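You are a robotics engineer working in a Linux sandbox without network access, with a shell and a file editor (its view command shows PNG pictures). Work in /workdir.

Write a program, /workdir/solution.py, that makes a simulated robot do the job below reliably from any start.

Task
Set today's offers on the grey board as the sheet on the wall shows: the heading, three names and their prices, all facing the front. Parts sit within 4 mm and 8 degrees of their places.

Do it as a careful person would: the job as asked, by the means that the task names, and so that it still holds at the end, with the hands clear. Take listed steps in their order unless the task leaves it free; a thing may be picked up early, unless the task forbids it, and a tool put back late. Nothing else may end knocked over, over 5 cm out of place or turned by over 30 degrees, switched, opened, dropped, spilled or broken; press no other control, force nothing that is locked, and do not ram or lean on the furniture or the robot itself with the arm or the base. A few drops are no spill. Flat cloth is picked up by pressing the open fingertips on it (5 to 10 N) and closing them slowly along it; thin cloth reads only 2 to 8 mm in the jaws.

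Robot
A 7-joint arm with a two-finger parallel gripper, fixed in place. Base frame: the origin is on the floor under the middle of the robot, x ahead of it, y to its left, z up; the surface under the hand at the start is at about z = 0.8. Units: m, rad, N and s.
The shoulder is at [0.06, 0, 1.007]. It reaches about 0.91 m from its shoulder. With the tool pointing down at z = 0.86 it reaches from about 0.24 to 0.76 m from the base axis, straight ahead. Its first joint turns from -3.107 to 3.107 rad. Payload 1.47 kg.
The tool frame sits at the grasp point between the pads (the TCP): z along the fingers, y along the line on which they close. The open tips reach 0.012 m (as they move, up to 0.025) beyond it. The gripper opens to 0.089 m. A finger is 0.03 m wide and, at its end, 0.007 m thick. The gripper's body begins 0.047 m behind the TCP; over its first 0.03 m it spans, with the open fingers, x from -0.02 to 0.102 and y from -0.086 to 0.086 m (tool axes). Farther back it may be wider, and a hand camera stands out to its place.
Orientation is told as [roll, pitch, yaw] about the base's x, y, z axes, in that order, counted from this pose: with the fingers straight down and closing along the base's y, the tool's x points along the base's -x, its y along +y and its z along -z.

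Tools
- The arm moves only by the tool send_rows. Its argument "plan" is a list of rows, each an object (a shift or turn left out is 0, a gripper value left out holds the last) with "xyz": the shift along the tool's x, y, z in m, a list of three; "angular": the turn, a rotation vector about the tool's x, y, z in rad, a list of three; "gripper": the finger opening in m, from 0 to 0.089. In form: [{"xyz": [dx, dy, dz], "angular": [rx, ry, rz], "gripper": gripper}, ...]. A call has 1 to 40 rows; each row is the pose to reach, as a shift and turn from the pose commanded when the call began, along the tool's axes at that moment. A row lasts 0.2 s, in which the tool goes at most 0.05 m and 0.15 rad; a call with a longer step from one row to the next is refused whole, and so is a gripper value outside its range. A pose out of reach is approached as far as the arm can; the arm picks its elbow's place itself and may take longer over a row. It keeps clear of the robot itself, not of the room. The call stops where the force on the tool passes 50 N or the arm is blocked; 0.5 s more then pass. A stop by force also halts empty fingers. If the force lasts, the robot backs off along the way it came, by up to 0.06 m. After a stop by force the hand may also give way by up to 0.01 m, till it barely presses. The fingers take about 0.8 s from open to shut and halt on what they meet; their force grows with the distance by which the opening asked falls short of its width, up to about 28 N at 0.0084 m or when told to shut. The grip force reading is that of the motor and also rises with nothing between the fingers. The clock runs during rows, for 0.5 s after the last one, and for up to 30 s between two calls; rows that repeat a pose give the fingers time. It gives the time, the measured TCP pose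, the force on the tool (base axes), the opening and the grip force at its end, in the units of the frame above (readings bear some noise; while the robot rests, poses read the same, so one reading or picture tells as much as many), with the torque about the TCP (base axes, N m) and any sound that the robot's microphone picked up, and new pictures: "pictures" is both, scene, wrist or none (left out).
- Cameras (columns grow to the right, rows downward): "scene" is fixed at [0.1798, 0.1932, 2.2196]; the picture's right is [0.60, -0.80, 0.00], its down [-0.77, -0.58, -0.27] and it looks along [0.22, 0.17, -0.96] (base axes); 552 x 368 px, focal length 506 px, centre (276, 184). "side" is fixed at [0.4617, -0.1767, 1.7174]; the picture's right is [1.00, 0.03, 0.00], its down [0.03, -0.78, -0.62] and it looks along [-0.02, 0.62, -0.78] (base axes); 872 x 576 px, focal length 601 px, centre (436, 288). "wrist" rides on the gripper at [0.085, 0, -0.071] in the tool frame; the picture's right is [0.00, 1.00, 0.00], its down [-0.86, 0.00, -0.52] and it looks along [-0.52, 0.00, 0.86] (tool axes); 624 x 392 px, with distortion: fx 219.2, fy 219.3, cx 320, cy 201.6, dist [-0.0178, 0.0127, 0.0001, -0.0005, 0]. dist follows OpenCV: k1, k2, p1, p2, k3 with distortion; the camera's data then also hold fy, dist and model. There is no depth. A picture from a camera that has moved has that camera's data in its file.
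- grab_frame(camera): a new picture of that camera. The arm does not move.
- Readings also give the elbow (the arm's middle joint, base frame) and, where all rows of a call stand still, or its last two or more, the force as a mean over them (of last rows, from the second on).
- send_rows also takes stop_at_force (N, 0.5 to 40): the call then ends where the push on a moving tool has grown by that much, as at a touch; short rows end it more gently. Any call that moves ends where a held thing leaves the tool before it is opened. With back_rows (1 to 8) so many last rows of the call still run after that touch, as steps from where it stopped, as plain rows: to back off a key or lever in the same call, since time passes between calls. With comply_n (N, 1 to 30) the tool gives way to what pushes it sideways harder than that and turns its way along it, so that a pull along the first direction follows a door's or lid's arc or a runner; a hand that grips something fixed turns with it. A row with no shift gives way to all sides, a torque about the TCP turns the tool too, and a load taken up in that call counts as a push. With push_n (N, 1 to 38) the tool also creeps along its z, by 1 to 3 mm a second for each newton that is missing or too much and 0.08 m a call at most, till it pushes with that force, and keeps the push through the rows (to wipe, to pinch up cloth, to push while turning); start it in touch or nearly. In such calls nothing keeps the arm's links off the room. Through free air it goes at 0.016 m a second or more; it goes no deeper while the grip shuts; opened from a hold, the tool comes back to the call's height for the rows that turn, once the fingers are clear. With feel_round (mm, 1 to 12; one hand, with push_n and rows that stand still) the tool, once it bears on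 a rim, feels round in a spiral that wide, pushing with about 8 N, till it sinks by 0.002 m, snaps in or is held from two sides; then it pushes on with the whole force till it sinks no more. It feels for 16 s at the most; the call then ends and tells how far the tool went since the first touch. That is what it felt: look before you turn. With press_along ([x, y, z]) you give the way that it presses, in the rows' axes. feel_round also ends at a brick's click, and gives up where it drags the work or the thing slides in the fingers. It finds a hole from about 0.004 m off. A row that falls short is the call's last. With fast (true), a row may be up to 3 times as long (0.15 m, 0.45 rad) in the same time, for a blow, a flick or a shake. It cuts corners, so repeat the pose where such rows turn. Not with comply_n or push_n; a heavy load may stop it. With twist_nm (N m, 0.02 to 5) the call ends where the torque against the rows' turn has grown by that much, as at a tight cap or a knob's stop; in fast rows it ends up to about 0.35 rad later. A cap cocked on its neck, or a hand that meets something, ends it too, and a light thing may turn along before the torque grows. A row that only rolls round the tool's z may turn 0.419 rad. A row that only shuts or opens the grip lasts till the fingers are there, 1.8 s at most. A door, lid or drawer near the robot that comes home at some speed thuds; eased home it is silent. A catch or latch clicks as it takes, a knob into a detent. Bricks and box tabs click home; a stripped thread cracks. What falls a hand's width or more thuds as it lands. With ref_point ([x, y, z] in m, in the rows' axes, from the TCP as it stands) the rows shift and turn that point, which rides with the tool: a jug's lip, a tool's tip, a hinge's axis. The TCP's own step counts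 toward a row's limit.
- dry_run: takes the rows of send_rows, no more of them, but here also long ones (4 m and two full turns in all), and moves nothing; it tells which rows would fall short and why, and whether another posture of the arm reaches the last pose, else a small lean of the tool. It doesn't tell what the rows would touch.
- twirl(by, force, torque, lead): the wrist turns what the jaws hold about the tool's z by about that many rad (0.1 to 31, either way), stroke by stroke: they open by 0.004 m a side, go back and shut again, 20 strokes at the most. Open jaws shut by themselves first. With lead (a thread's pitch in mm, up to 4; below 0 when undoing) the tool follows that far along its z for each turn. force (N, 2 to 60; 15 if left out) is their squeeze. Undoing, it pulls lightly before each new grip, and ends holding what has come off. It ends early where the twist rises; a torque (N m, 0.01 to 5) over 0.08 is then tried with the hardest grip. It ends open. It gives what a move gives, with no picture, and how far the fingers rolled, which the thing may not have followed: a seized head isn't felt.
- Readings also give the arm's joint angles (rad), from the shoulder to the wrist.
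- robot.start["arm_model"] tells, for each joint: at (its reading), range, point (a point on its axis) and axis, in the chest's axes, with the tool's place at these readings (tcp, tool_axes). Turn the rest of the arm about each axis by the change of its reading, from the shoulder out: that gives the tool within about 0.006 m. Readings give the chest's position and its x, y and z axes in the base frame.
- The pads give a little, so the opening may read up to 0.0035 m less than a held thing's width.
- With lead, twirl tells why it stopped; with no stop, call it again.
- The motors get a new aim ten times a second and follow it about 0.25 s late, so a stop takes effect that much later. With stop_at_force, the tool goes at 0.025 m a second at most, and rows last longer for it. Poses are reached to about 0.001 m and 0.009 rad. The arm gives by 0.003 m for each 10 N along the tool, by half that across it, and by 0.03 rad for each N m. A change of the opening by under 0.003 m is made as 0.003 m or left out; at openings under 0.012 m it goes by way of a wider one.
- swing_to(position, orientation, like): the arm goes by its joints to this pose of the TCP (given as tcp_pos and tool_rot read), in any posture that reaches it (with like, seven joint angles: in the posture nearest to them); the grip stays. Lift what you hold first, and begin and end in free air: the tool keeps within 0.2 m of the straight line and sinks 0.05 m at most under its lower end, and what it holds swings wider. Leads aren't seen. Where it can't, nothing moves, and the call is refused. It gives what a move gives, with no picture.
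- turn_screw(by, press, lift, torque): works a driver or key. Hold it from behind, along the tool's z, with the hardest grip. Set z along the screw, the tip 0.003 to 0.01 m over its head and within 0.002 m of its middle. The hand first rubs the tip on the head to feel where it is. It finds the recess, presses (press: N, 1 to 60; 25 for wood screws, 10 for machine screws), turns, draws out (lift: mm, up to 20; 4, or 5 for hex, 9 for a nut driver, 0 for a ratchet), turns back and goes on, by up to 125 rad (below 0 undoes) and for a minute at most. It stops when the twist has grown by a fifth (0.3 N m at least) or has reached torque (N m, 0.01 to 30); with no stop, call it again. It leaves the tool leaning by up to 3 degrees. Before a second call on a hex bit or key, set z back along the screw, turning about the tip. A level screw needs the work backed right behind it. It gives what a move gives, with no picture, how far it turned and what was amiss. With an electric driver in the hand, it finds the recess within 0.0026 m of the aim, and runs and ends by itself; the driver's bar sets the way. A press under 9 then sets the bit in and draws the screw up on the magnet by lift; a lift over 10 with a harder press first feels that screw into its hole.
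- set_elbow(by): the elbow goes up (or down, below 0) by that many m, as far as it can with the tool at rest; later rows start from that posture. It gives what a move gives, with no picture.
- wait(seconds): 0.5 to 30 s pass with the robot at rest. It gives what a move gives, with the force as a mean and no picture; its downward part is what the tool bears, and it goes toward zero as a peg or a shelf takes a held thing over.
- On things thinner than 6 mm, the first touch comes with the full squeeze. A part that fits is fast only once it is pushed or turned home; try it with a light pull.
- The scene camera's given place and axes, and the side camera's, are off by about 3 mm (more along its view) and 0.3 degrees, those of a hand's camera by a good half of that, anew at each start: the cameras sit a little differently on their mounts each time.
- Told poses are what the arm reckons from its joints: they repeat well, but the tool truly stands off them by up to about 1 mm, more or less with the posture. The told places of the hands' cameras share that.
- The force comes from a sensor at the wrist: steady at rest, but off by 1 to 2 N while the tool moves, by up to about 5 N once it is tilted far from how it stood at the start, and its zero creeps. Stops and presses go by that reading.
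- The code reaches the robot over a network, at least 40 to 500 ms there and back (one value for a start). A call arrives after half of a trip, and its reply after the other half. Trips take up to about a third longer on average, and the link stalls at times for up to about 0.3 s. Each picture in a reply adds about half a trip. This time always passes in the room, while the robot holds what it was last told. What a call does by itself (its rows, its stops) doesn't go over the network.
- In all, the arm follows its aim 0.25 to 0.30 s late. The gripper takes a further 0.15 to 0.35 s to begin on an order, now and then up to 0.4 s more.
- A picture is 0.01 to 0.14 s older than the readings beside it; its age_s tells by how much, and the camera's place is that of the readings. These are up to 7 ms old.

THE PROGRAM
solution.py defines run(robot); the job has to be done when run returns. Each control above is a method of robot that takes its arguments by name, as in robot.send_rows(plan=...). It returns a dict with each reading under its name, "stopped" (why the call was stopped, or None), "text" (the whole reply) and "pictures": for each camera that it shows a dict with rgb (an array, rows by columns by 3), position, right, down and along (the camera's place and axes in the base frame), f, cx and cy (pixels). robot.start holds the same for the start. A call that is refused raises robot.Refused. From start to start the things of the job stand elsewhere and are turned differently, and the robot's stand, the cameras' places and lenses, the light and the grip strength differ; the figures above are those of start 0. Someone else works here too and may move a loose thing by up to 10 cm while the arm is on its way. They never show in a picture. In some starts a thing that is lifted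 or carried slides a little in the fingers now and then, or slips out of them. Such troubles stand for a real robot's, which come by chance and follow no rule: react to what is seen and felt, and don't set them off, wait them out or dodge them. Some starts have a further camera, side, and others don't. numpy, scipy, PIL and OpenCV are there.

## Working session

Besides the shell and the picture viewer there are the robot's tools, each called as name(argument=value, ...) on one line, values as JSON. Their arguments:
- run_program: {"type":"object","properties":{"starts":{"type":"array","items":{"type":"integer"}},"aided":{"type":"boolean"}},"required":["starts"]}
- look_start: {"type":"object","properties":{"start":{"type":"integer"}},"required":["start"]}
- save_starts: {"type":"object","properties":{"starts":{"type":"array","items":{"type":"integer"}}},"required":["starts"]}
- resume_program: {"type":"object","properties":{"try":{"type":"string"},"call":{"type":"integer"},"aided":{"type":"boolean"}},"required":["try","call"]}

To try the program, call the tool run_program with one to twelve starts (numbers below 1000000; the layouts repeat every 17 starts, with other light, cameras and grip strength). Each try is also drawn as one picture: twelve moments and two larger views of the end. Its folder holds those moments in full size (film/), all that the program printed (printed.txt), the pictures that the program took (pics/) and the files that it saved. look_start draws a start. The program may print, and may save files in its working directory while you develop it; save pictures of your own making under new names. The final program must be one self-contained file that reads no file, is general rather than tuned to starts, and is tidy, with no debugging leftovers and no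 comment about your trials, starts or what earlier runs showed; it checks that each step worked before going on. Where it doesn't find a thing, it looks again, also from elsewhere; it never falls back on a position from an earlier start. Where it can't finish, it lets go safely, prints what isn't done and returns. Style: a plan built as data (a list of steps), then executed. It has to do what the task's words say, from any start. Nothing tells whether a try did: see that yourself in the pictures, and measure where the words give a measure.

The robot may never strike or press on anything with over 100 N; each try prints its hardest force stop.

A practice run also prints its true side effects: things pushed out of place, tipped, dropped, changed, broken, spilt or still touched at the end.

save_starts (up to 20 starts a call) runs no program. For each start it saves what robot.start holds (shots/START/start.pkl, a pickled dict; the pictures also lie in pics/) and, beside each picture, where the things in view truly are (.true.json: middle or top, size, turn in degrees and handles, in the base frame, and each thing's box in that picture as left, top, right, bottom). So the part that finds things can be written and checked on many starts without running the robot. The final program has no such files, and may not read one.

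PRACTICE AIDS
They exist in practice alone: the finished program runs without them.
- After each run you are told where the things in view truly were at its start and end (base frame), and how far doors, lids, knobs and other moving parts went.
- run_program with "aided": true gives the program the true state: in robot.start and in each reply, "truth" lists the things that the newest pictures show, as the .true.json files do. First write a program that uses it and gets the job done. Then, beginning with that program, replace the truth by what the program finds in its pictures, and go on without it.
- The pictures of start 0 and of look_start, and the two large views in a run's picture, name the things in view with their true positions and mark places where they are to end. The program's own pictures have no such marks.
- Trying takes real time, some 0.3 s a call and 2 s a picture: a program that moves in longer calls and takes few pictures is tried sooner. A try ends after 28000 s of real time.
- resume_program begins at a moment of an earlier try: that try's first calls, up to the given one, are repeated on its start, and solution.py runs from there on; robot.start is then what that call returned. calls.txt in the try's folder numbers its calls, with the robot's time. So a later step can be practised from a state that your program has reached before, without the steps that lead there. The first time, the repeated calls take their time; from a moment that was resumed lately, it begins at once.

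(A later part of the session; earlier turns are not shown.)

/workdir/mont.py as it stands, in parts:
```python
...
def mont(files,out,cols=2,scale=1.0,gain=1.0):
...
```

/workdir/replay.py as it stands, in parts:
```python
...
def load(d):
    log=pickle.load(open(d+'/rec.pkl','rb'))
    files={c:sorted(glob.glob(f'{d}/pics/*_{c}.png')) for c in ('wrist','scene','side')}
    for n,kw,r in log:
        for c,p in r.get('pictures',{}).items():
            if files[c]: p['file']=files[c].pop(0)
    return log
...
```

```bash
cd /workdir; cat src/p20_racks.py src/p30_arm.py
```

```text
# ---------------------------------------------------------------- racks and their edges

def outline(low, high, eye, radius=0.0, spacing=0.006):
    """Points on the contour of a box seen from 'eye', with the edge's direction and outward normal."""
    low, high = np.array(low, float), np.array(high, float)
    found = []
    for axis in range(3):
        a, b = (axis + 1) % 3, (axis + 2) % 3
        count = max(2, int((high[axis] - low[axis]) / spacing))
        for side_a in (-1, 1):
            for side_b in (-1, 1):
                corner, out = (low + high) / 2, np.zeros(3)
                out[[a, b]] = side_a, side_b
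                corner = corner + out * (high - low) / 2
                facing = (eye - corner) * out > 0
                if facing[a] == facing[b]:
                    continue
                along = np.eye(3)[axis]
                normal = unit(np.cross(along, corner - eye))
                normal = normal * np.sign(normal @ out)
                for t in np.linspace(-1, 1, count) * ((high[axis] - low[axis]) / 2 - 0.002):
                    found.append((corner + t * along + radius * (normal - out), along, normal))
    return np.array(found).reshape(-1, 3, 3)


def hidden(points, eye, boxes):
    """Which points lie in or behind one of the boxes."""
    way = eye - points
    way[np.abs(way) < 1e-9] = 1e-9
    result = np.zeros(len(points), bool)
    for low, high in boxes:
        t = np.stack([(np.array(low) - points) / way, (np.array(high) - points) / way])
        enter, leave = t.min(0).max(1), t.max(0).min(1)
        result |= (enter < leave) & (leave > 0) & (enter < 1)
    return result


@dataclass(eq=False)
class Rack:
    """The board or a holder: a body with slots. 'parts' maps a slot's number to what stands in it."""
    slots: list
    blocks: list
    origin: np.ndarray
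    yaw: float
    parts: dict = field(default_factory=dict)
    pulled: float = 0.0

    @property
    def axes(self):
        return turn("z", self.yaw)

    def world(self, local):
        return self.origin + np.asarray(local, float) @ self.axes.T

    def local(self, world):
        return (np.asarray(world, float) - self.origin) @ self.axes

    def rim(self, slot):
        return self.world(self.slots[slot][:3])

    def part_box(self, slot):
        x, y, rim, length = self.slots[slot]
        half = np.array([length / 2, THICK / 2, 0])
        return np.array([x, y, rim]) - half, np.array([x, y, rim + HEIGHT - SLOT_DEPTH]) + half

    def boxes(self, grow=0.0):
        return ([(np.add(low, 2e-4), np.subtract(high, 2e-4)) for low, high in self.blocks]
                + [(low - grow, high + grow) for low, high in map(self.part_box, self.parts)])

    def slot_rims(self, slot):
        x, y, rim, length = self.slots[slot]
        ex, ey = np.eye(3)[:2]
        found = []
        for side in (-1, 1):
            for t in np.linspace(-1, 1, int(length / 0.006)) * (length / 2 - 0.003):
                found.append(((x + t, y + side * (THICK + SLOT_PLAY) / 2, rim), ex, side * ey))
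            for t in (-0.002, 0.0, 0.002):
                found.append(((x + side * (length + SLOT_PLAY) / 2, y + t, rim), ey, side * ex))
        return np.array(found)

    def edges(self, view, with_parts):
        """The edges that the view shows, in the rack's frame, and which of them are slot rims."""
        eye = self.local(view.pos)
        rims = [self.slot_rims(slot) for slot in range(len(self.slots)) if slot not in self.parts]
        body = np.concatenate([outline(*block, eye, spacing=0.012) for block in self.blocks])
        body = body[~hidden(body[:, 0] + 0.001 * body[:, 2], 2 * body[:, 0] - eye, self.boxes())]
        edges = np.concatenate(rims + [body])
        is_rim = np.arange(len(edges)) < len(edges) - len(body)
        keep = ~hidden(edges[:, 0], eye, self.boxes(grow=0.003))
        edges, is_rim = edges[keep], is_rim[keep]
        for slot in self.parts if with_parts else ():
            low, high = self.part_box(slot)
            part = outline(low, high, eye, EDGE_RADIUS, 0.01)
            others = [self.part_box(other) for other in self.parts if other != slot]
            part = part[(part[:, 0, 2] > low[2] + 0.005) & ~hidden(part[:, 0], eye, others)]
            edges, is_rim = np.concatenate([edges, part]), np.append(is_rim, np.zeros(len(part), bool))
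        keep = view.shows(self.world(edges[:, 0]))
        return edges[keep], is_rim[keep]


def find_edges(view, edges, dark_inside, reach):
    """For each expected edge point: the pixel of the best edge across it, its normal, and if it is clear."""
    pixels = view.project(edges[:, 0])
    tangent = unit(view.project(edges[:, 0] + 1e-4 * edges[:, 1]) - pixels)
    normal = tangent[:, ::-1] * [-1, 1]
    normal *= np.sign(((view.project(edges[:, 0] + 1e-4 * edges[:, 2]) - pixels) * normal).sum(1))[:, None]
    steps = np.arange(-reach - 2, reach + 2.01, 0.25)
    profile = 0
    for aside in (-1, 0, 1):
        line = ((pixels + aside * tangent)[:, None] + steps[:, None] * normal[:, None]).astype(np.float32)
        profile = profile + cv2.remap(view.rgb, line[..., 0], line[..., 1], cv2.INTER_CUBIC,
                                      borderMode=cv2.BORDER_REPLICATE).clip(0) ** 2.2 / 3
    slope = 4 * gaussian_filter1d(profile, 2, axis=1, order=1)
    strength = np.where(dark_inside[:, None], slope.mean(2), np.sqrt((slope ** 2).mean(2)))
    contrast = strength / (gaussian_filter1d(profile.mean(2), 6, axis=1) + 0.01)
    peak = (strength > np.roll(strength, 1, 1)) & (strength >= np.roll(strength, -1, 1)) & (np.abs(steps) <= reach)
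    merit = peak * np.minimum(contrast, 0.5) * np.exp(-0.5 * (steps / reach) ** 2)
    rows, best = np.arange(len(edges)), merit.argmax(1).clip(1, len(steps) - 2)
    before, top, after = (strength[rows, best + k] for k in (-1, 0, 1))
    offset = steps[best] + 0.125 * np.clip((after - before) / np.maximum(2 * top - before - after, 1e-9), -1, 1)
    return pixels + offset[:, None] * normal, normal, merit[rows, best] > 0.08


def fit_rack(rack, views, reaches, spread, with_parts=False, camera_spread=None, cover=None):
    """Fits the rack's place (and, if asked, the camera's error) to the edges in the views.

    spread: how far x, y, z and the turn may be off. cover: which points something else hides.
    Returns the fitted rack, the camera's error and the share of the edge points that agree.
    """
    scale = np.array(list(spread) + list(camera_spread or ()))
    params = np.zeros(len(scale))

    def state(params):
        change = params * scale
        moved = copy.copy(rack)
        moved.origin, moved.yaw = rack.origin + change[:3], rack.yaw + change[3]
        return moved, [view.shifted(change[4:]) for view in views] if camera_spread else views

    def misses(params, found):
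        moved, cameras = state(params)
        return [((view.project(moved.world(points)) - pixels) * normals).sum(1)
                for view, (points, pixels, normals) in zip(cameras, found)]

    share = 0.0
    for reach in reaches:
        moved, cameras = state(params)
        found, total = [], 0
        for view in cameras:
            edges, is_rim = moved.edges(view, with_parts)
            if cover is not None:
                keep = ~cover(moved.world(edges[:, 0]), view)
                edges, is_rim = edges[keep], is_rim[keep]
            if not len(edges):
                return rack, np.zeros(6), 0.0
            in_world = edges @ moved.axes.T
            in_world[:, 0] += moved.origin
            pixels, normals, clear = find_edges(view, in_world, is_rim, reach)
            found.append((edges[clear, 0], pixels[clear], normals[clear]))
            total += len(edges)

        def cost(params):
            miss = np.concatenate(misses(params, found)) / (0.2 * reach)
            return np.concatenate([0.5 * np.sign(miss) * np.sqrt(np.log1p(miss ** 2)), params])
        params = least_squares(cost, params, max_nfev=15).x
        share = (np.abs(np.concatenate(misses(params, found))) < 1.2).sum() / max(total, 30)
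    return state(params)[0], (params * scale)[4:], share


def spot_holder(views, board, side):
    """The score (1 is perfect), rough place and turn of the wooden holder on one side of the board."""
    step = 0.004
    points = grid(board.world([0.3 * side, -0.06, 0.018]), *board.axes.T[:2], 0.6, 0.6, step)
    wood, count = np.zeros((2,) + points.shape[:2], np.float32)
    for view in views:
        rgb, seen = view.sample(points), view.shows(points)
        wood += seen * np.where(is_wood(rgb), 1.0, np.where(chroma(rgb) > 0.35, 0.5, 0.0))
        count += seen
    layer = np.where(count > 0, wood / np.maximum(count, 1) - 0.3, 0).astype(np.float32)

    def weights(x, y):
        outside = np.maximum(np.abs(x) - 0.0975, np.abs(y) - 0.125)
        rough = np.clip(-outside / step * 2, -1, 1) * (outside < 0.02)
        return rough / (0.7 * (rough > 0).sum() - 0.3 * rough[rough < 0].sum())
    return best_match([(layer, weights)], board.yaw + np.radians(np.arange(-45, 46, 1.5)), points)


# ---------------------------------------------------------------- the arm

@dataclass
class Pose:
    """A tool pose. At yaw 0 the hand camera looks along +x; a negative pitch raises its gaze.

    The yaw is not wrapped: it also tells which way the wrist is wound.
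    """
    pos: np.ndarray
    yaw: float
    roll: float = 0.0
    pitch: float = 0.0

    @classmethod
    def of(cls, pos, axes, near_yaw):
        yaw, roll, pitch = Rotation.from_matrix(axes @ TOOL_DOWN).as_euler("ZXY")
        return cls(np.array(pos, float), near_yaw + wrap(yaw - near_yaw), roll, pitch)

    @property
    def axes(self):
        return turn("ZXY", self.yaw, self.roll, self.pitch) @ TOOL_DOWN

    @property
    def angles(self):
        return np.array([self.yaw, self.roll, self.pitch])

    def plus(self, shift):
        return Pose(self.pos + shift, *self.angles)

    def spare_reach(self):
        """How much farther the arm could stretch in this pose."""
        back = -self.axes[:, 2]
        span = self.pos + TOOL_LENGTH * back - SHOULDER
        along = span @ back
        return ARM_LENGTH - np.hypot(along, np.linalg.norm(span - along * back) - WRIST_OFFSET)

    def within_reach(self, spare=0.015):
        """This pose, drawn toward the robot as far as needed."""
        pose = self
        for _ in range(100):
            if pose.spare_reach() >= spare:
                break
            pose = pose.plus(0.003 * unit((SHOULDER - pose.pos) * [1, 1, 0]))
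        return pose


def wound(pos, yaw):
    """The yaw as the wrist can take it at this place, or the nearest that it can."""
    middle = np.arctan2(pos[1], pos[0] - SHOULDER[0]) - np.pi
    return middle + np.clip(wrap(yaw - middle), -WRIST_RANGE, WRIST_RANGE)


class Arm:
    """Moves the tool through poses, keeps track of where it is told to be and takes pictures."""

    def __init__(self, robot):
        self.robot, self.reply = robot, robot.start
        joints = self.reply["joint angles"]
        pos = self.reply["tcp_pos"]
        self.pose = Pose(np.array(pos, float), np.arctan2(pos[1], pos[0] - SHOULDER[0]) - np.pi - joints[6])
        self.pose = self.measured()
        self.mounts, self.camera_error = [], np.zeros(6)

    def measured(self):
        axes = turn("xyz", *self.reply["tool_rot"]) @ TOOL_DOWN
        return Pose.of(self.reply["tcp_pos"], axes, self.pose.yaw)

    @property
    def opening(self):
        return self.reply["opening"]

    def view(self, camera="wrist"):
        """The picture of the last reply. The hand camera's place also gives the finest tool pose."""
        view = View(self.reply["pictures"][camera])
        if camera != "wrist":
            return view
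        read = self.measured()
        if len(self.mounts) < 12:
            self.mounts.append(np.vstack([view.axes, view.pos - read.pos]) @ read.axes)
        mount = np.mean(self.mounts, 0)
        axes = Rotation.from_matrix(view.axes.T @ mount[:3]).as_matrix()
        view.hand = (view.pos - axes @ mount[3], axes, self.opening)
        return view.shifted(self.camera_error)

    def move(self, *poses, grip=None, step=0.04, guard=None, hold=0, pictures="none"):
        """Goes through the poses in straight lines. Returns False if something stopped it."""
        path, last = [], self.pose
        for pose in poses or [self.pose]:
            shift, swing = pose.pos - last.pos, pose.angles - last.angles
            count = max(1, int(np.ceil(max(np.linalg.norm(shift) / step, np.abs(swing).sum() / 0.14))))
            path += [Pose(last.pos + shift * k / count, *(last.angles + swing * k / count))
                     for k in range(1, count + 1)]
            last = pose
        path += [last] * hold
        while path:
            start, rows = self.pose, []
            while path and len(rows) < 40 and np.abs(path[0].angles - start.angles).sum() < 2.9:
                self.pose = path.pop(0)
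                rows.append({"xyz": ((self.pose.pos - start.pos) @ start.axes).tolist(),
                             "angular": Rotation.from_matrix(start.axes.T @ self.pose.axes).as_rotvec().tolist()})
                if grip is not None:
                    rows[-1]["gripper"] = grip
            options = {"stop_at_force": guard} if guard else {}
            try:
                self.reply = self.robot.send_rows(plan=rows, pictures="none" if path else pictures, **options)
            except self.robot.Refused as refusal:
                self.pose = start
                raise Trouble(f"a move was refused ({refusal})") from None
            if self.reply["stopped"] or np.linalg.norm(self.reply["tcp_pos"] - self.pose.pos) > 0.006 \
                    or "out of reach" in self.reply["text"]:
                self.pose = self.measured()
                return False
        return True

    def go(self, *poses, **options):
        """A move through free air."""
        if not self.move(*poses, **options):
            raise Trouble(f"the arm did not get through ({self.reply['stopped'] or 'it fell short'})")

    def look(self, *poses, pictures="wrist", **options):
        """Goes through the poses in free air, settles and returns the hand camera's view."""
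        self.go(*poses, hold=2, pictures=pictures, **options)
        view = self.view()
        self.pose = Pose.of(*view.hand[:2], self.pose.yaw)
        return view

    def camera_at(self, place, yaw, pitch=0.0):
        """The pose that brings the hand camera as near to this place and gaze as the arm can."""
        mount = np.mean(self.mounts, 0)[3]
        pose = Pose(place, wound(place, yaw), 0.0, pitch)
        for _ in range(2):
            pose = Pose(place - pose.axes @ mount, pose.yaw, 0.0, pitch).within_reach()
            pose.yaw = wound(pose.pos, yaw)
        return pose
```

```bash
cd /workdir; cat src/x_survey.py dev_tail.py replay.py mont.py crops.py; nproc; free -g
```

```text
def run(robot):
    arm = Arm(robot)
    views = [arm.view("scene"), arm.view()]
    score, at, yaw = spot_board(views)
    board = Rack(BOARD_SLOTS, BOARD_BLOCKS, at, yaw)
    print('spot', score, at, yaw, arm.pose)
    P = lambda x, y, z: board.world([x, y, z])
    first = Pose(P(0, -0.1, 0.28), wound(P(0, -0.1, 0.28), yaw)).within_reach()
    v = arm.look(first, pictures="both"); scene = arm.view("scene")
    print(arm.reply['joint angles'])
    board, _, share = fit_rack(board, [v], (8, 5, 3, 2), (0.01, 0.01, 0.003, 0.03))
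    print('first', board.origin, np.degrees(board.yaw), share)
    b = board.yaw
    cal = [v]
    holders = {}
    for side in (-1, 1):
        sc, at, yaw = spot_holder([views[0], scene, v], board, side)
        print('holder', side, sc, at, np.degrees(yaw))
        holders[side] = Rack(PLATE_SLOTS if side < 0 else TILE_SLOTS, PLATE_BLOCKS if side < 0 else TILE_BLOCKS, at - 0.018 * UP, yaw)
    cal.append(arm.look(arm.camera_at(P(-0.07, -0.02, 0.25), b)))
    cal.append(arm.look(arm.camera_at(P(-0.06, -0.14, 0.24), b + np.pi / 2 - 0.45, -0.3)))
    arm.look(arm.camera_at(P(-0.05, -0.12, 0.40), b + np.pi / 2 - 0.45, -0.85))
    arm.look(arm.camera_at(P(-0.17, -0.14, 0.42), b + np.pi / 2 - 0.45, -0.85))
    H = holders[-1]
    arm.look(arm.camera_at(H.world([0, -0.17, 0.17]), H.yaw + np.pi / 2, -0.35))
    arm.look(arm.camera_at(H.world([0, -0.06, 0.17]), H.yaw + np.pi / 2, -0.35))
    arm.look(arm.camera_at(H.world([-0.08, -0.02, 0.27]), H.yaw))
    cal.append(arm.look(arm.camera_at(P(0.0, 0.03, 0.26), b - np.pi / 2)))
    cal.append(arm.look(arm.camera_at(P(0.07, -0.02, 0.25), b - np.pi)))
    H = holders[1]
    arm.look(arm.camera_at(H.world([0.08, -0.02, 0.27]), H.yaw - np.pi))
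    arm.look(arm.camera_at(H.world([0, -0.17, 0.17]), H.yaw + np.pi / 2, -0.35))
    arm.look(arm.camera_at(H.world([0, -0.05, 0.17]), H.yaw + np.pi / 2, -0.35))
    board, err, share = fit_rack(board, cal, (5, 3, 2, 2), (0.01, 0.01, 0.001, 0.03), camera_spread=(0.003,) * 3 + (0.004,) * 3)
    print('cal', board.origin, np.degrees(board.yaw), share, err * 1000)


# ---- development harness (not part of the final program)
import pickle as _pickle, time as _time, traceback as _tb
class _Rec:
    def __init__(s, robot):
        s._r = robot; s.start = robot.start; s.Refused = robot.Refused; s.log = [('start', {}, s._strip(robot.start))]
    def _strip(s, r):
        r = dict(r); r['pictures'] = {c: {k: v for k, v in p.items() if k != 'rgb'} for c, p in (r.get('pictures') or {}).items()}
        return r
    def __getattr__(s, n):
        f = getattr(s._r, n)
        def g(**kw):
            try: r = f(**kw)
            except s.Refused as e:
                s.log.append((n, kw, {'refused': str(e)})); raise
            s.log.append((n, kw, s._strip(r))); return r
        return g
_run = run
def run(robot):
    global _REC
    _REC = rec = _Rec(robot); t = _time.time()
    try: _run(rec)
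    finally:
        _pickle.dump(rec.log, open('rec.pkl', 'wb')); print('real s', round(_time.time() - t), 'cpu', round(_time.process_time()))
import pickle,glob,cv2,numpy as np,os
def load(d):
    log=pickle.load(open(d+'/rec.pkl','rb'))
    files={c:sorted(glob.glob(f'{d}/pics/*_{c}.png')) for c in ('wrist','scene','side')}
    for n,kw,r in log:
        for c,p in r.get('pictures',{}).items():
            if files[c]: p['file']=files[c].pop(0)
    return log
def fill(r):
    r=dict(r); r['pictures']={c:dict(p,rgb=cv2.imread(p['file'])[:,:,::-1].copy()) for c,p in r.get('pictures',{}).items() if 'file' in p}
    return r
class End(BaseException): pass
class Fake:
    class Refused(Exception): pass
    def __init__(s,d):
        s.log=load(d); s.i=0; s.start=fill(s.log[0][2])
    def __getattr__(s,n):
        def g(**kw):
            s.i+=1
            if s.i>=len(s.log): raise End()
            m,k,r=s.log[s.i]
            if m!=n: print('DIVERGED at',s.i,m,n); raise End()
            if 'refused' in r: raise s.Refused(r['refused'])
            return fill(r)
        return g
import sys,cv2,numpy as np
def mont(files,out,cols=2,scale=1.0,gain=1.0):
    ims=[]
    for f in files:
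        im=cv2.imread(f) if isinstance(f,str) else f
        im=np.clip(im.astype(float)*gain,0,255).astype(np.uint8)
        if scale!=1: im=cv2.resize(im,None,fx=scale,fy=scale,interpolation=cv2.INTER_CUBIC if scale>1 else cv2.INTER_AREA)
        if isinstance(f,str): cv2.putText(im,f.split('/')[-1][:-4],(4,14),0,0.5,(0,255,255),1)
        ims.append(im)
    h=max(i.shape[0] for i in ims); w=max(i.shape[1] for i in ims)
    rows=(len(ims)+cols-1)//cols
    M=np.zeros((rows*h,cols*w,3),np.uint8)
    for k,im in enumerate(ims):
        if im.ndim==2: im=np.dstack([im]*3)
        M[k//cols*h:k//cols*h+im.shape[0],k%cols*w:k%cols*w+im.shape[1]]=im
    cv2.imwrite(out,M)
if __name__=='__main__':
    d=sys.argv[1]; mont([f'{d}/pics/{int(n):03d}_wrist.png' for n in sys.argv[5:]],sys.argv[2],int(sys.argv[3]),float(sys.argv[4]),1.3)
import sys,cv2
from mont import mont
d=sys.argv[1]; x0,x1,y0,y1=map(int,sys.argv[2].split(',')); sc=float(sys.argv[3]); cols=int(sys.argv[4])
ims=[]
for n in sys.argv[5:]:
    im=cv2.imread(f'{d}/pics/{int(n):03d}_wrist.png')[y0:y1,x0:x1]
    im=cv2.resize(im,None,fx=sc,fy=sc,interpolation=cv2.INTER_CUBIC); im=(255*(im/255.)**0.65).astype('uint8')
    cv2.putText(im,n,(4,14),0,0.5,(0,255,255),1); ims.append(im)
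mont(ims,'tmp/a.png',cols)
2
               total        used        free      shared  buff/cache   available
Mem:               3           0           3           0           0           3
Swap:              0           0           0
```

```bash
cd /workdir; ls runs/006_start4/pics runs/006_start4; python3 - <<'E'
import glob
from mont import mont
for s in (4,):
    f=sorted(glob.glob(f'runs/006_start{s}/pics/*_wrist.png'))
    mont(f[1:7],'tmp/a.png',2,1.0,1.2); mont(f[7:14],'tmp/b.png',2,1.0,1.2)
E
```

```text
runs/006_start4:
calls.txt
film
film.png
pics
printed.txt
rec.pkl
solution.py

runs/006_start4/pics:
000_scene.json
000_scene.png
000_side.json
000_side.png
000_wrist.json
000_wrist.png
003_scene.json
003_scene.png
003_wrist.json
003_wrist.png
004_wrist.json
004_wrist.png
005_wrist.json
005_wrist.png
007_wrist.json
007_wrist.png
008_wrist.json
008_wrist.png
009_wrist.json
009_wrist.png
011_wrist.json
011_wrist.png
012_wrist.json
012_wrist.png
014_wrist.json
014_wrist.png
015_wrist.json
015_wrist.png
017_wrist.json
017_wrist.png
018_wrist.json
018_wrist.png
020_wrist.json
020_wrist.png
```

View /workdir/tmp/a.png

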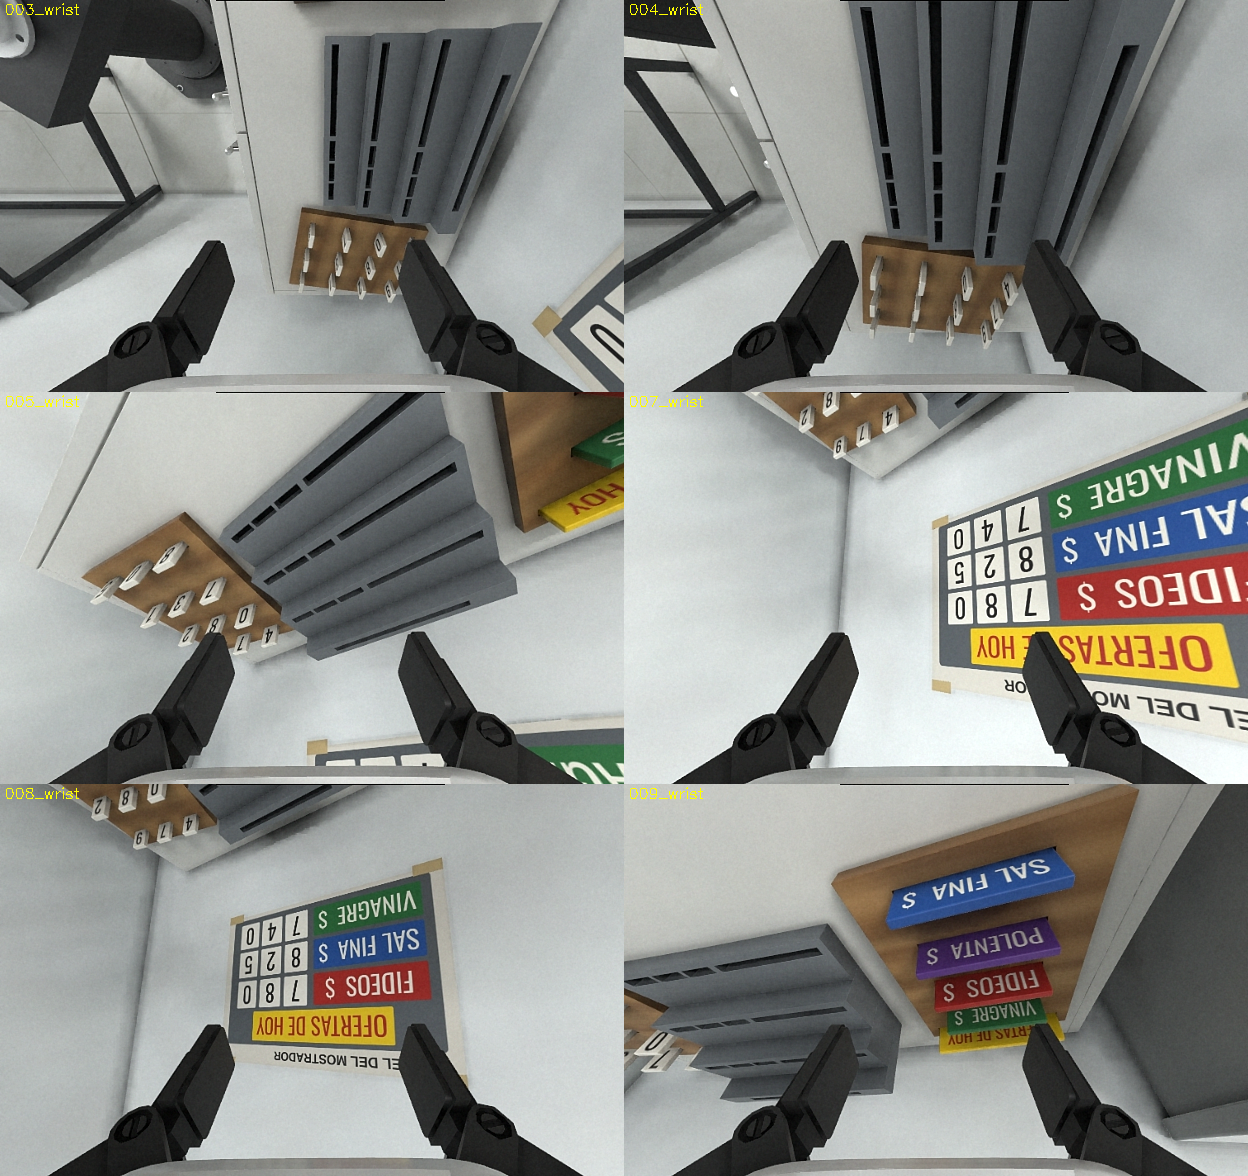

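View /workdir/tmp/b.png

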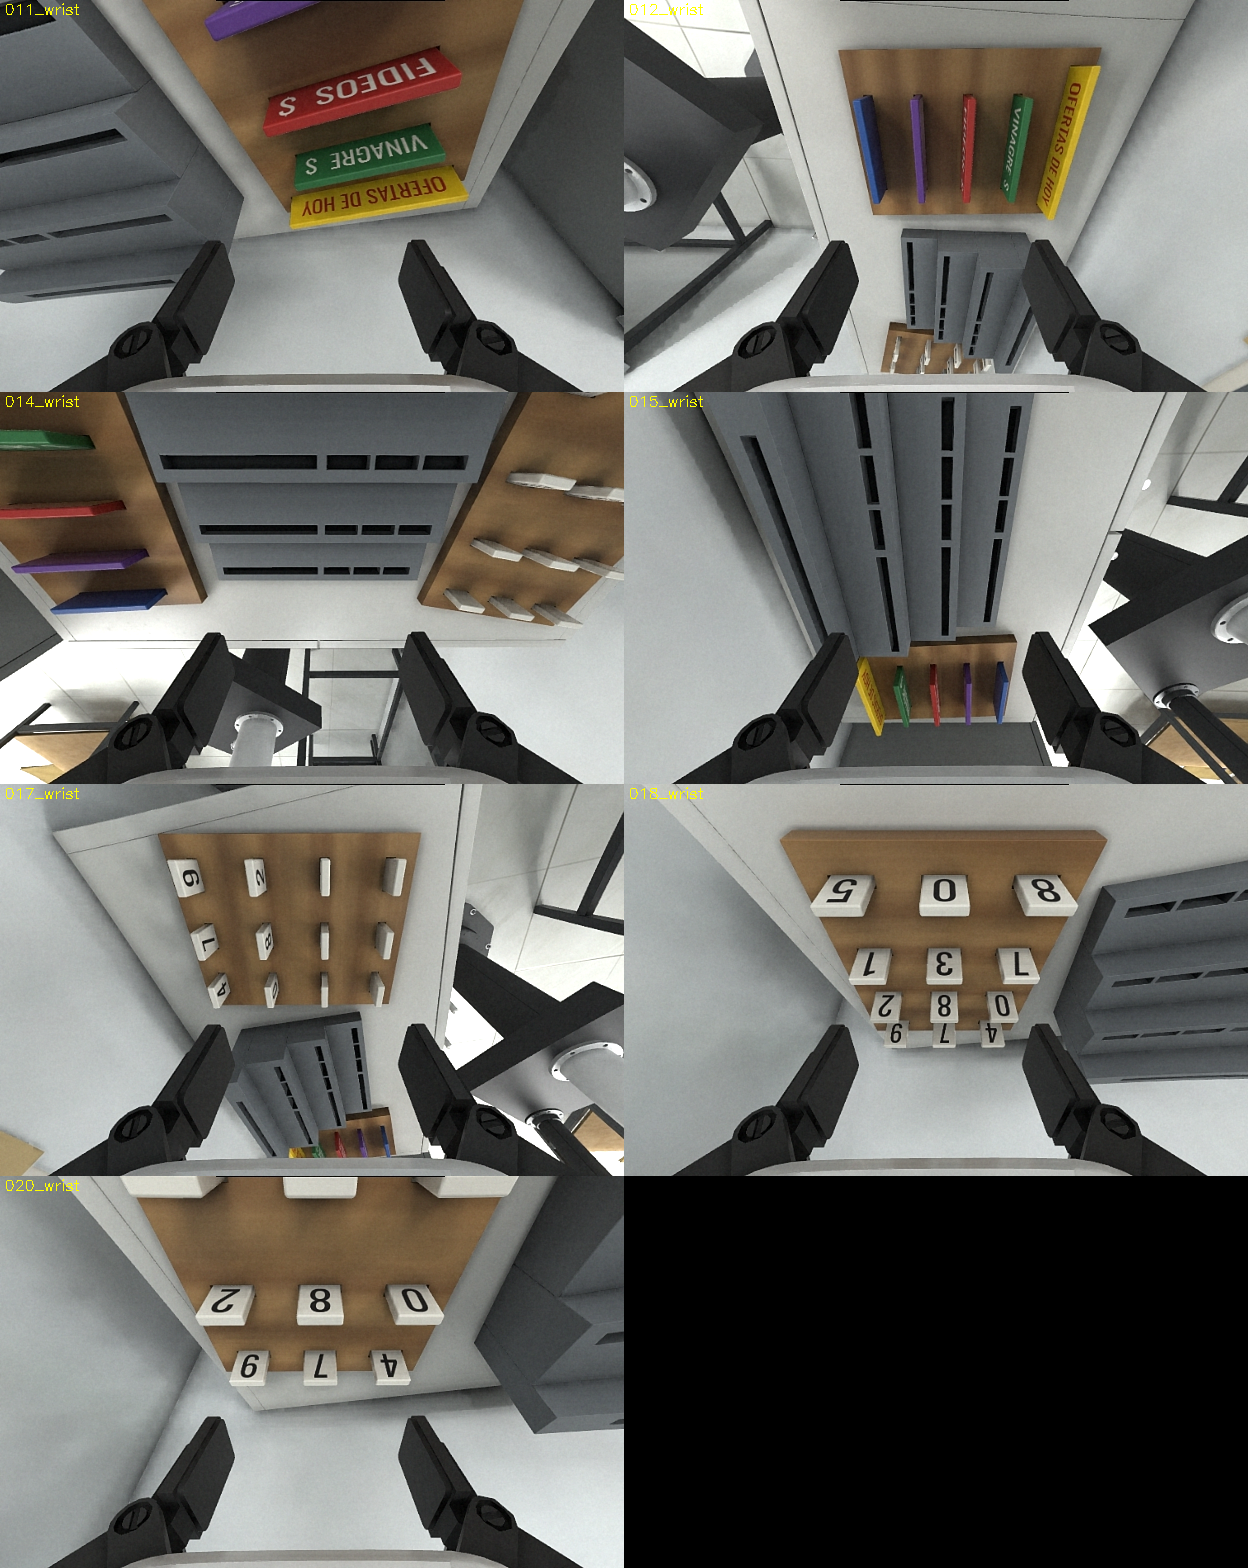

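```bash
cd /workdir; python3 - <<'E'
import glob,numpy as np
from mont import mont
from replay import *
np.set_printoptions(precision=3,suppress=True,linewidth=200)
F=[]
for s in (9,6):
    f=sorted(glob.glob(f'runs/006_start{s}/pics/*_wrist.png'))
    F+= [f[4],f[5],f[6],f[7],f[12],f[13]]
mont(F,'tmp/a.png',3,0.75,1.2)
for s in (4,9,6):
    log=load(f'runs/006_start{s}')
    print(s)
    for i,(n,kw,r) in enumerate(log):
        p=r['pictures'].get('wrist')
        if p: print(i,p['file'][-13:],np.array(p['position']),np.array(p['along']),np.array(r['tcp_pos']),r['time_s'])
E
cat runs/006_start4/printed.txt
```

```text
4
0 000_wrist.png [ 0.333 -0.047  1.229] [ 0.518 -0.002 -0.856] [ 0.418 -0.048  1.159] 0.0
2 003_wrist.png [0.441 0.278 1.15 ] [ 0.367 -0.366 -0.855] [0.501 0.218 1.08 ] 12.8
3 004_wrist.png [0.509 0.325 1.05 ] [ 0.367 -0.366 -0.855] [0.569 0.264 0.98 ] 15.3
4 005_wrist.png [0.43  0.234 1.041] [ 0.739  0.101 -0.666] [0.531 0.248 0.999] 18.3
5 007_wrist.png [0.451 0.241 1.2  ] [ 0.976  0.131 -0.174] [0.559 0.254 1.218] 20.7
6 008_wrist.png [0.353 0.311 1.219] [ 0.931  0.322 -0.173] [0.456 0.346 1.237] 22.8
7 009_wrist.png [0.267 0.331 0.971] [ 0.653  0.423 -0.628] [0.354 0.388 0.934] 25.8
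8 011_wrist.png [0.343 0.412 0.971] [ 0.656  0.415 -0.63 ] [0.431 0.467 0.933] 27.6
9 012_wrist.png [0.307 0.495 1.07 ] [ 0.387 -0.349 -0.854] [0.371 0.437 1.   ] 31.3
10 014_wrist.png [0.594 0.313 1.059] [-0.366 -0.368 -0.855] [0.534 0.252 0.989] 34.9
11 015_wrist.png [0.609 0.227 1.05 ] [-0.373  0.365 -0.853] [0.547 0.286 0.981] 38.5
12 017_wrist.png [0.761 0.005 1.07 ] [-0.292  0.425 -0.857] [0.713 0.075 1.   ] 41.2
13 018_wrist.png [ 0.593 -0.013  0.97 ] [ 0.645  0.443 -0.623] [0.679 0.045 0.934] 45.2
14 020_wrist.png [0.692 0.055 0.97 ] [ 0.643  0.442 -0.625] [0.778 0.114 0.934] 47.1
9
0 000_wrist.png [0.158 0.322 1.219] [ 0.516  0.001 -0.857] [0.244 0.322 1.149] 0.0
1 001_wrist.png [0.438 0.353 1.15 ] [ 0.364 -0.367 -0.856] [0.499 0.292 1.079] 5.7
2 002_wrist.png [0.509 0.4   1.049] [ 0.366 -0.368 -0.855] [0.569 0.339 0.979] 8.7
3 003_wrist.png [0.431 0.309 1.039] [ 0.716  0.21  -0.666] [0.529 0.337 0.997] 12.2
4 005_wrist.png [0.452 0.316 1.199] [ 0.949  0.26  -0.181] [0.557 0.344 1.216] 15.0
5 006_wrist.png [0.353 0.387 1.217] [ 0.933  0.316 -0.172] [0.457 0.422 1.236] 17.4
6 008_wrist.png [0.237 0.393 0.969] [ 0.591  0.505 -0.629] [0.316 0.46  0.932] 20.7
7 009_wrist.png [0.321 0.465 0.969] [ 0.616  0.475 -0.629] [0.404 0.528 0.932] 22.9
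8 011_wrist.png [0.298 0.551 1.069] [ 0.331 -0.392 -0.858] [0.354 0.486 0.998] 27.3
9 012_wrist.png [0.593 0.385 1.06 ] [-0.365 -0.362 -0.858] [0.533 0.325 0.989] 31.1
10 014_wrist.png [0.609 0.302 1.048] [-0.368  0.364 -0.856] [0.549 0.361 0.978] 35.2
11 015_wrist.png [0.761 0.069 1.068] [-0.352  0.379 -0.856] [0.704 0.13  0.998] 38.2
12 017_wrist.png [0.598 0.023 0.97 ] [ 0.564  0.533 -0.63 ] [0.674 0.094 0.932] 42.5
13 018_wrist.png [0.685 0.106 0.968] [ 0.569  0.535 -0.625] [0.761 0.177 0.931] 44.9
6
0 000_wrist.png [0.344 0.096 1.24 ] [ 0.519 -0.001 -0.855] [0.43  0.096 1.169] 0.0
1 001_wrist.png [0.303 0.28  1.15 ] [ 0.363 -0.365 -0.857] [0.363 0.22  1.08 ] 5.3
2 002_wrist.png [0.37  0.328 1.048] [ 0.369 -0.366 -0.854] [0.431 0.268 0.977] 7.6
3 003_wrist.png [0.292 0.238 1.038] [ 0.705  0.242 -0.666] [0.389 0.271 0.996] 10.9
4 005_wrist.png [0.314 0.242 1.198] [ 0.934  0.312 -0.172] [0.418 0.277 1.216] 13.2
5 006_wrist.png [0.215 0.314 1.217] [ 0.929  0.323 -0.181] [0.319 0.35  1.234] 15.2
6 007_wrist.png [0.117 0.337 0.967] [ 0.558  0.545 -0.626] [0.192 0.41  0.93 ] 18.1
7 009_wrist.png [0.193 0.415 0.967] [ 0.553  0.549 -0.627] [0.267 0.489 0.93 ] 19.8
8 010_wrist.png [0.166 0.498 1.067] [ 0.366 -0.366 -0.856] [0.227 0.438 0.997] 23.8
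9 012_wrist.png [0.455 0.313 1.057] [-0.366 -0.362 -0.857] [0.395 0.253 0.986] 27.3
10 013_wrist.png [0.469 0.23  1.048] [-0.364  0.365 -0.857] [0.41  0.291 0.977] 30.8
11 015_wrist.png [0.637 0.01  1.067] [-0.349  0.385 -0.854] [0.581 0.073 0.997] 33.3
12 016_wrist.png [ 0.472 -0.031  0.967] [ 0.583  0.524 -0.621] [0.55  0.039 0.931] 37.2
13 018_wrist.png [0.561 0.05  0.968] [ 0.577  0.517 -0.632] [0.639 0.119 0.93 ] 39.0
spot 0.9255658388137817 [0.572 0.288 0.8  ] -0.7853981633974483 Pose(pos=array([ 0.4185, -0.0478,  1.1588]), yaw=np.float64(-6.283185307179586), roll=np.float64(0.0), pitch=np.float64(0.0))
[-0.391, 0.07, 0.885, 1.663, -0.054, 1.433, -1.857]
first [0.57188743 0.28967419 0.8003512 ] -44.92684394190163 0.9879518072289156
holder -1 0.7261809706687927 [0.3821699  0.45630929 0.8183512 ] -41.92684394190163
holder 1 0.7285167574882507 [0.73337128 0.08340503 0.8183512 ] -55.42684394190163
cal [0.57471436 0.29215163 0.79942804] -44.964571793534176 0.9886547811993517 [ 1.57785974 -0.4320363   1.29755274 -0.59521931 -5.55285261 -3.71834109]
real s 44 cpu 5
```

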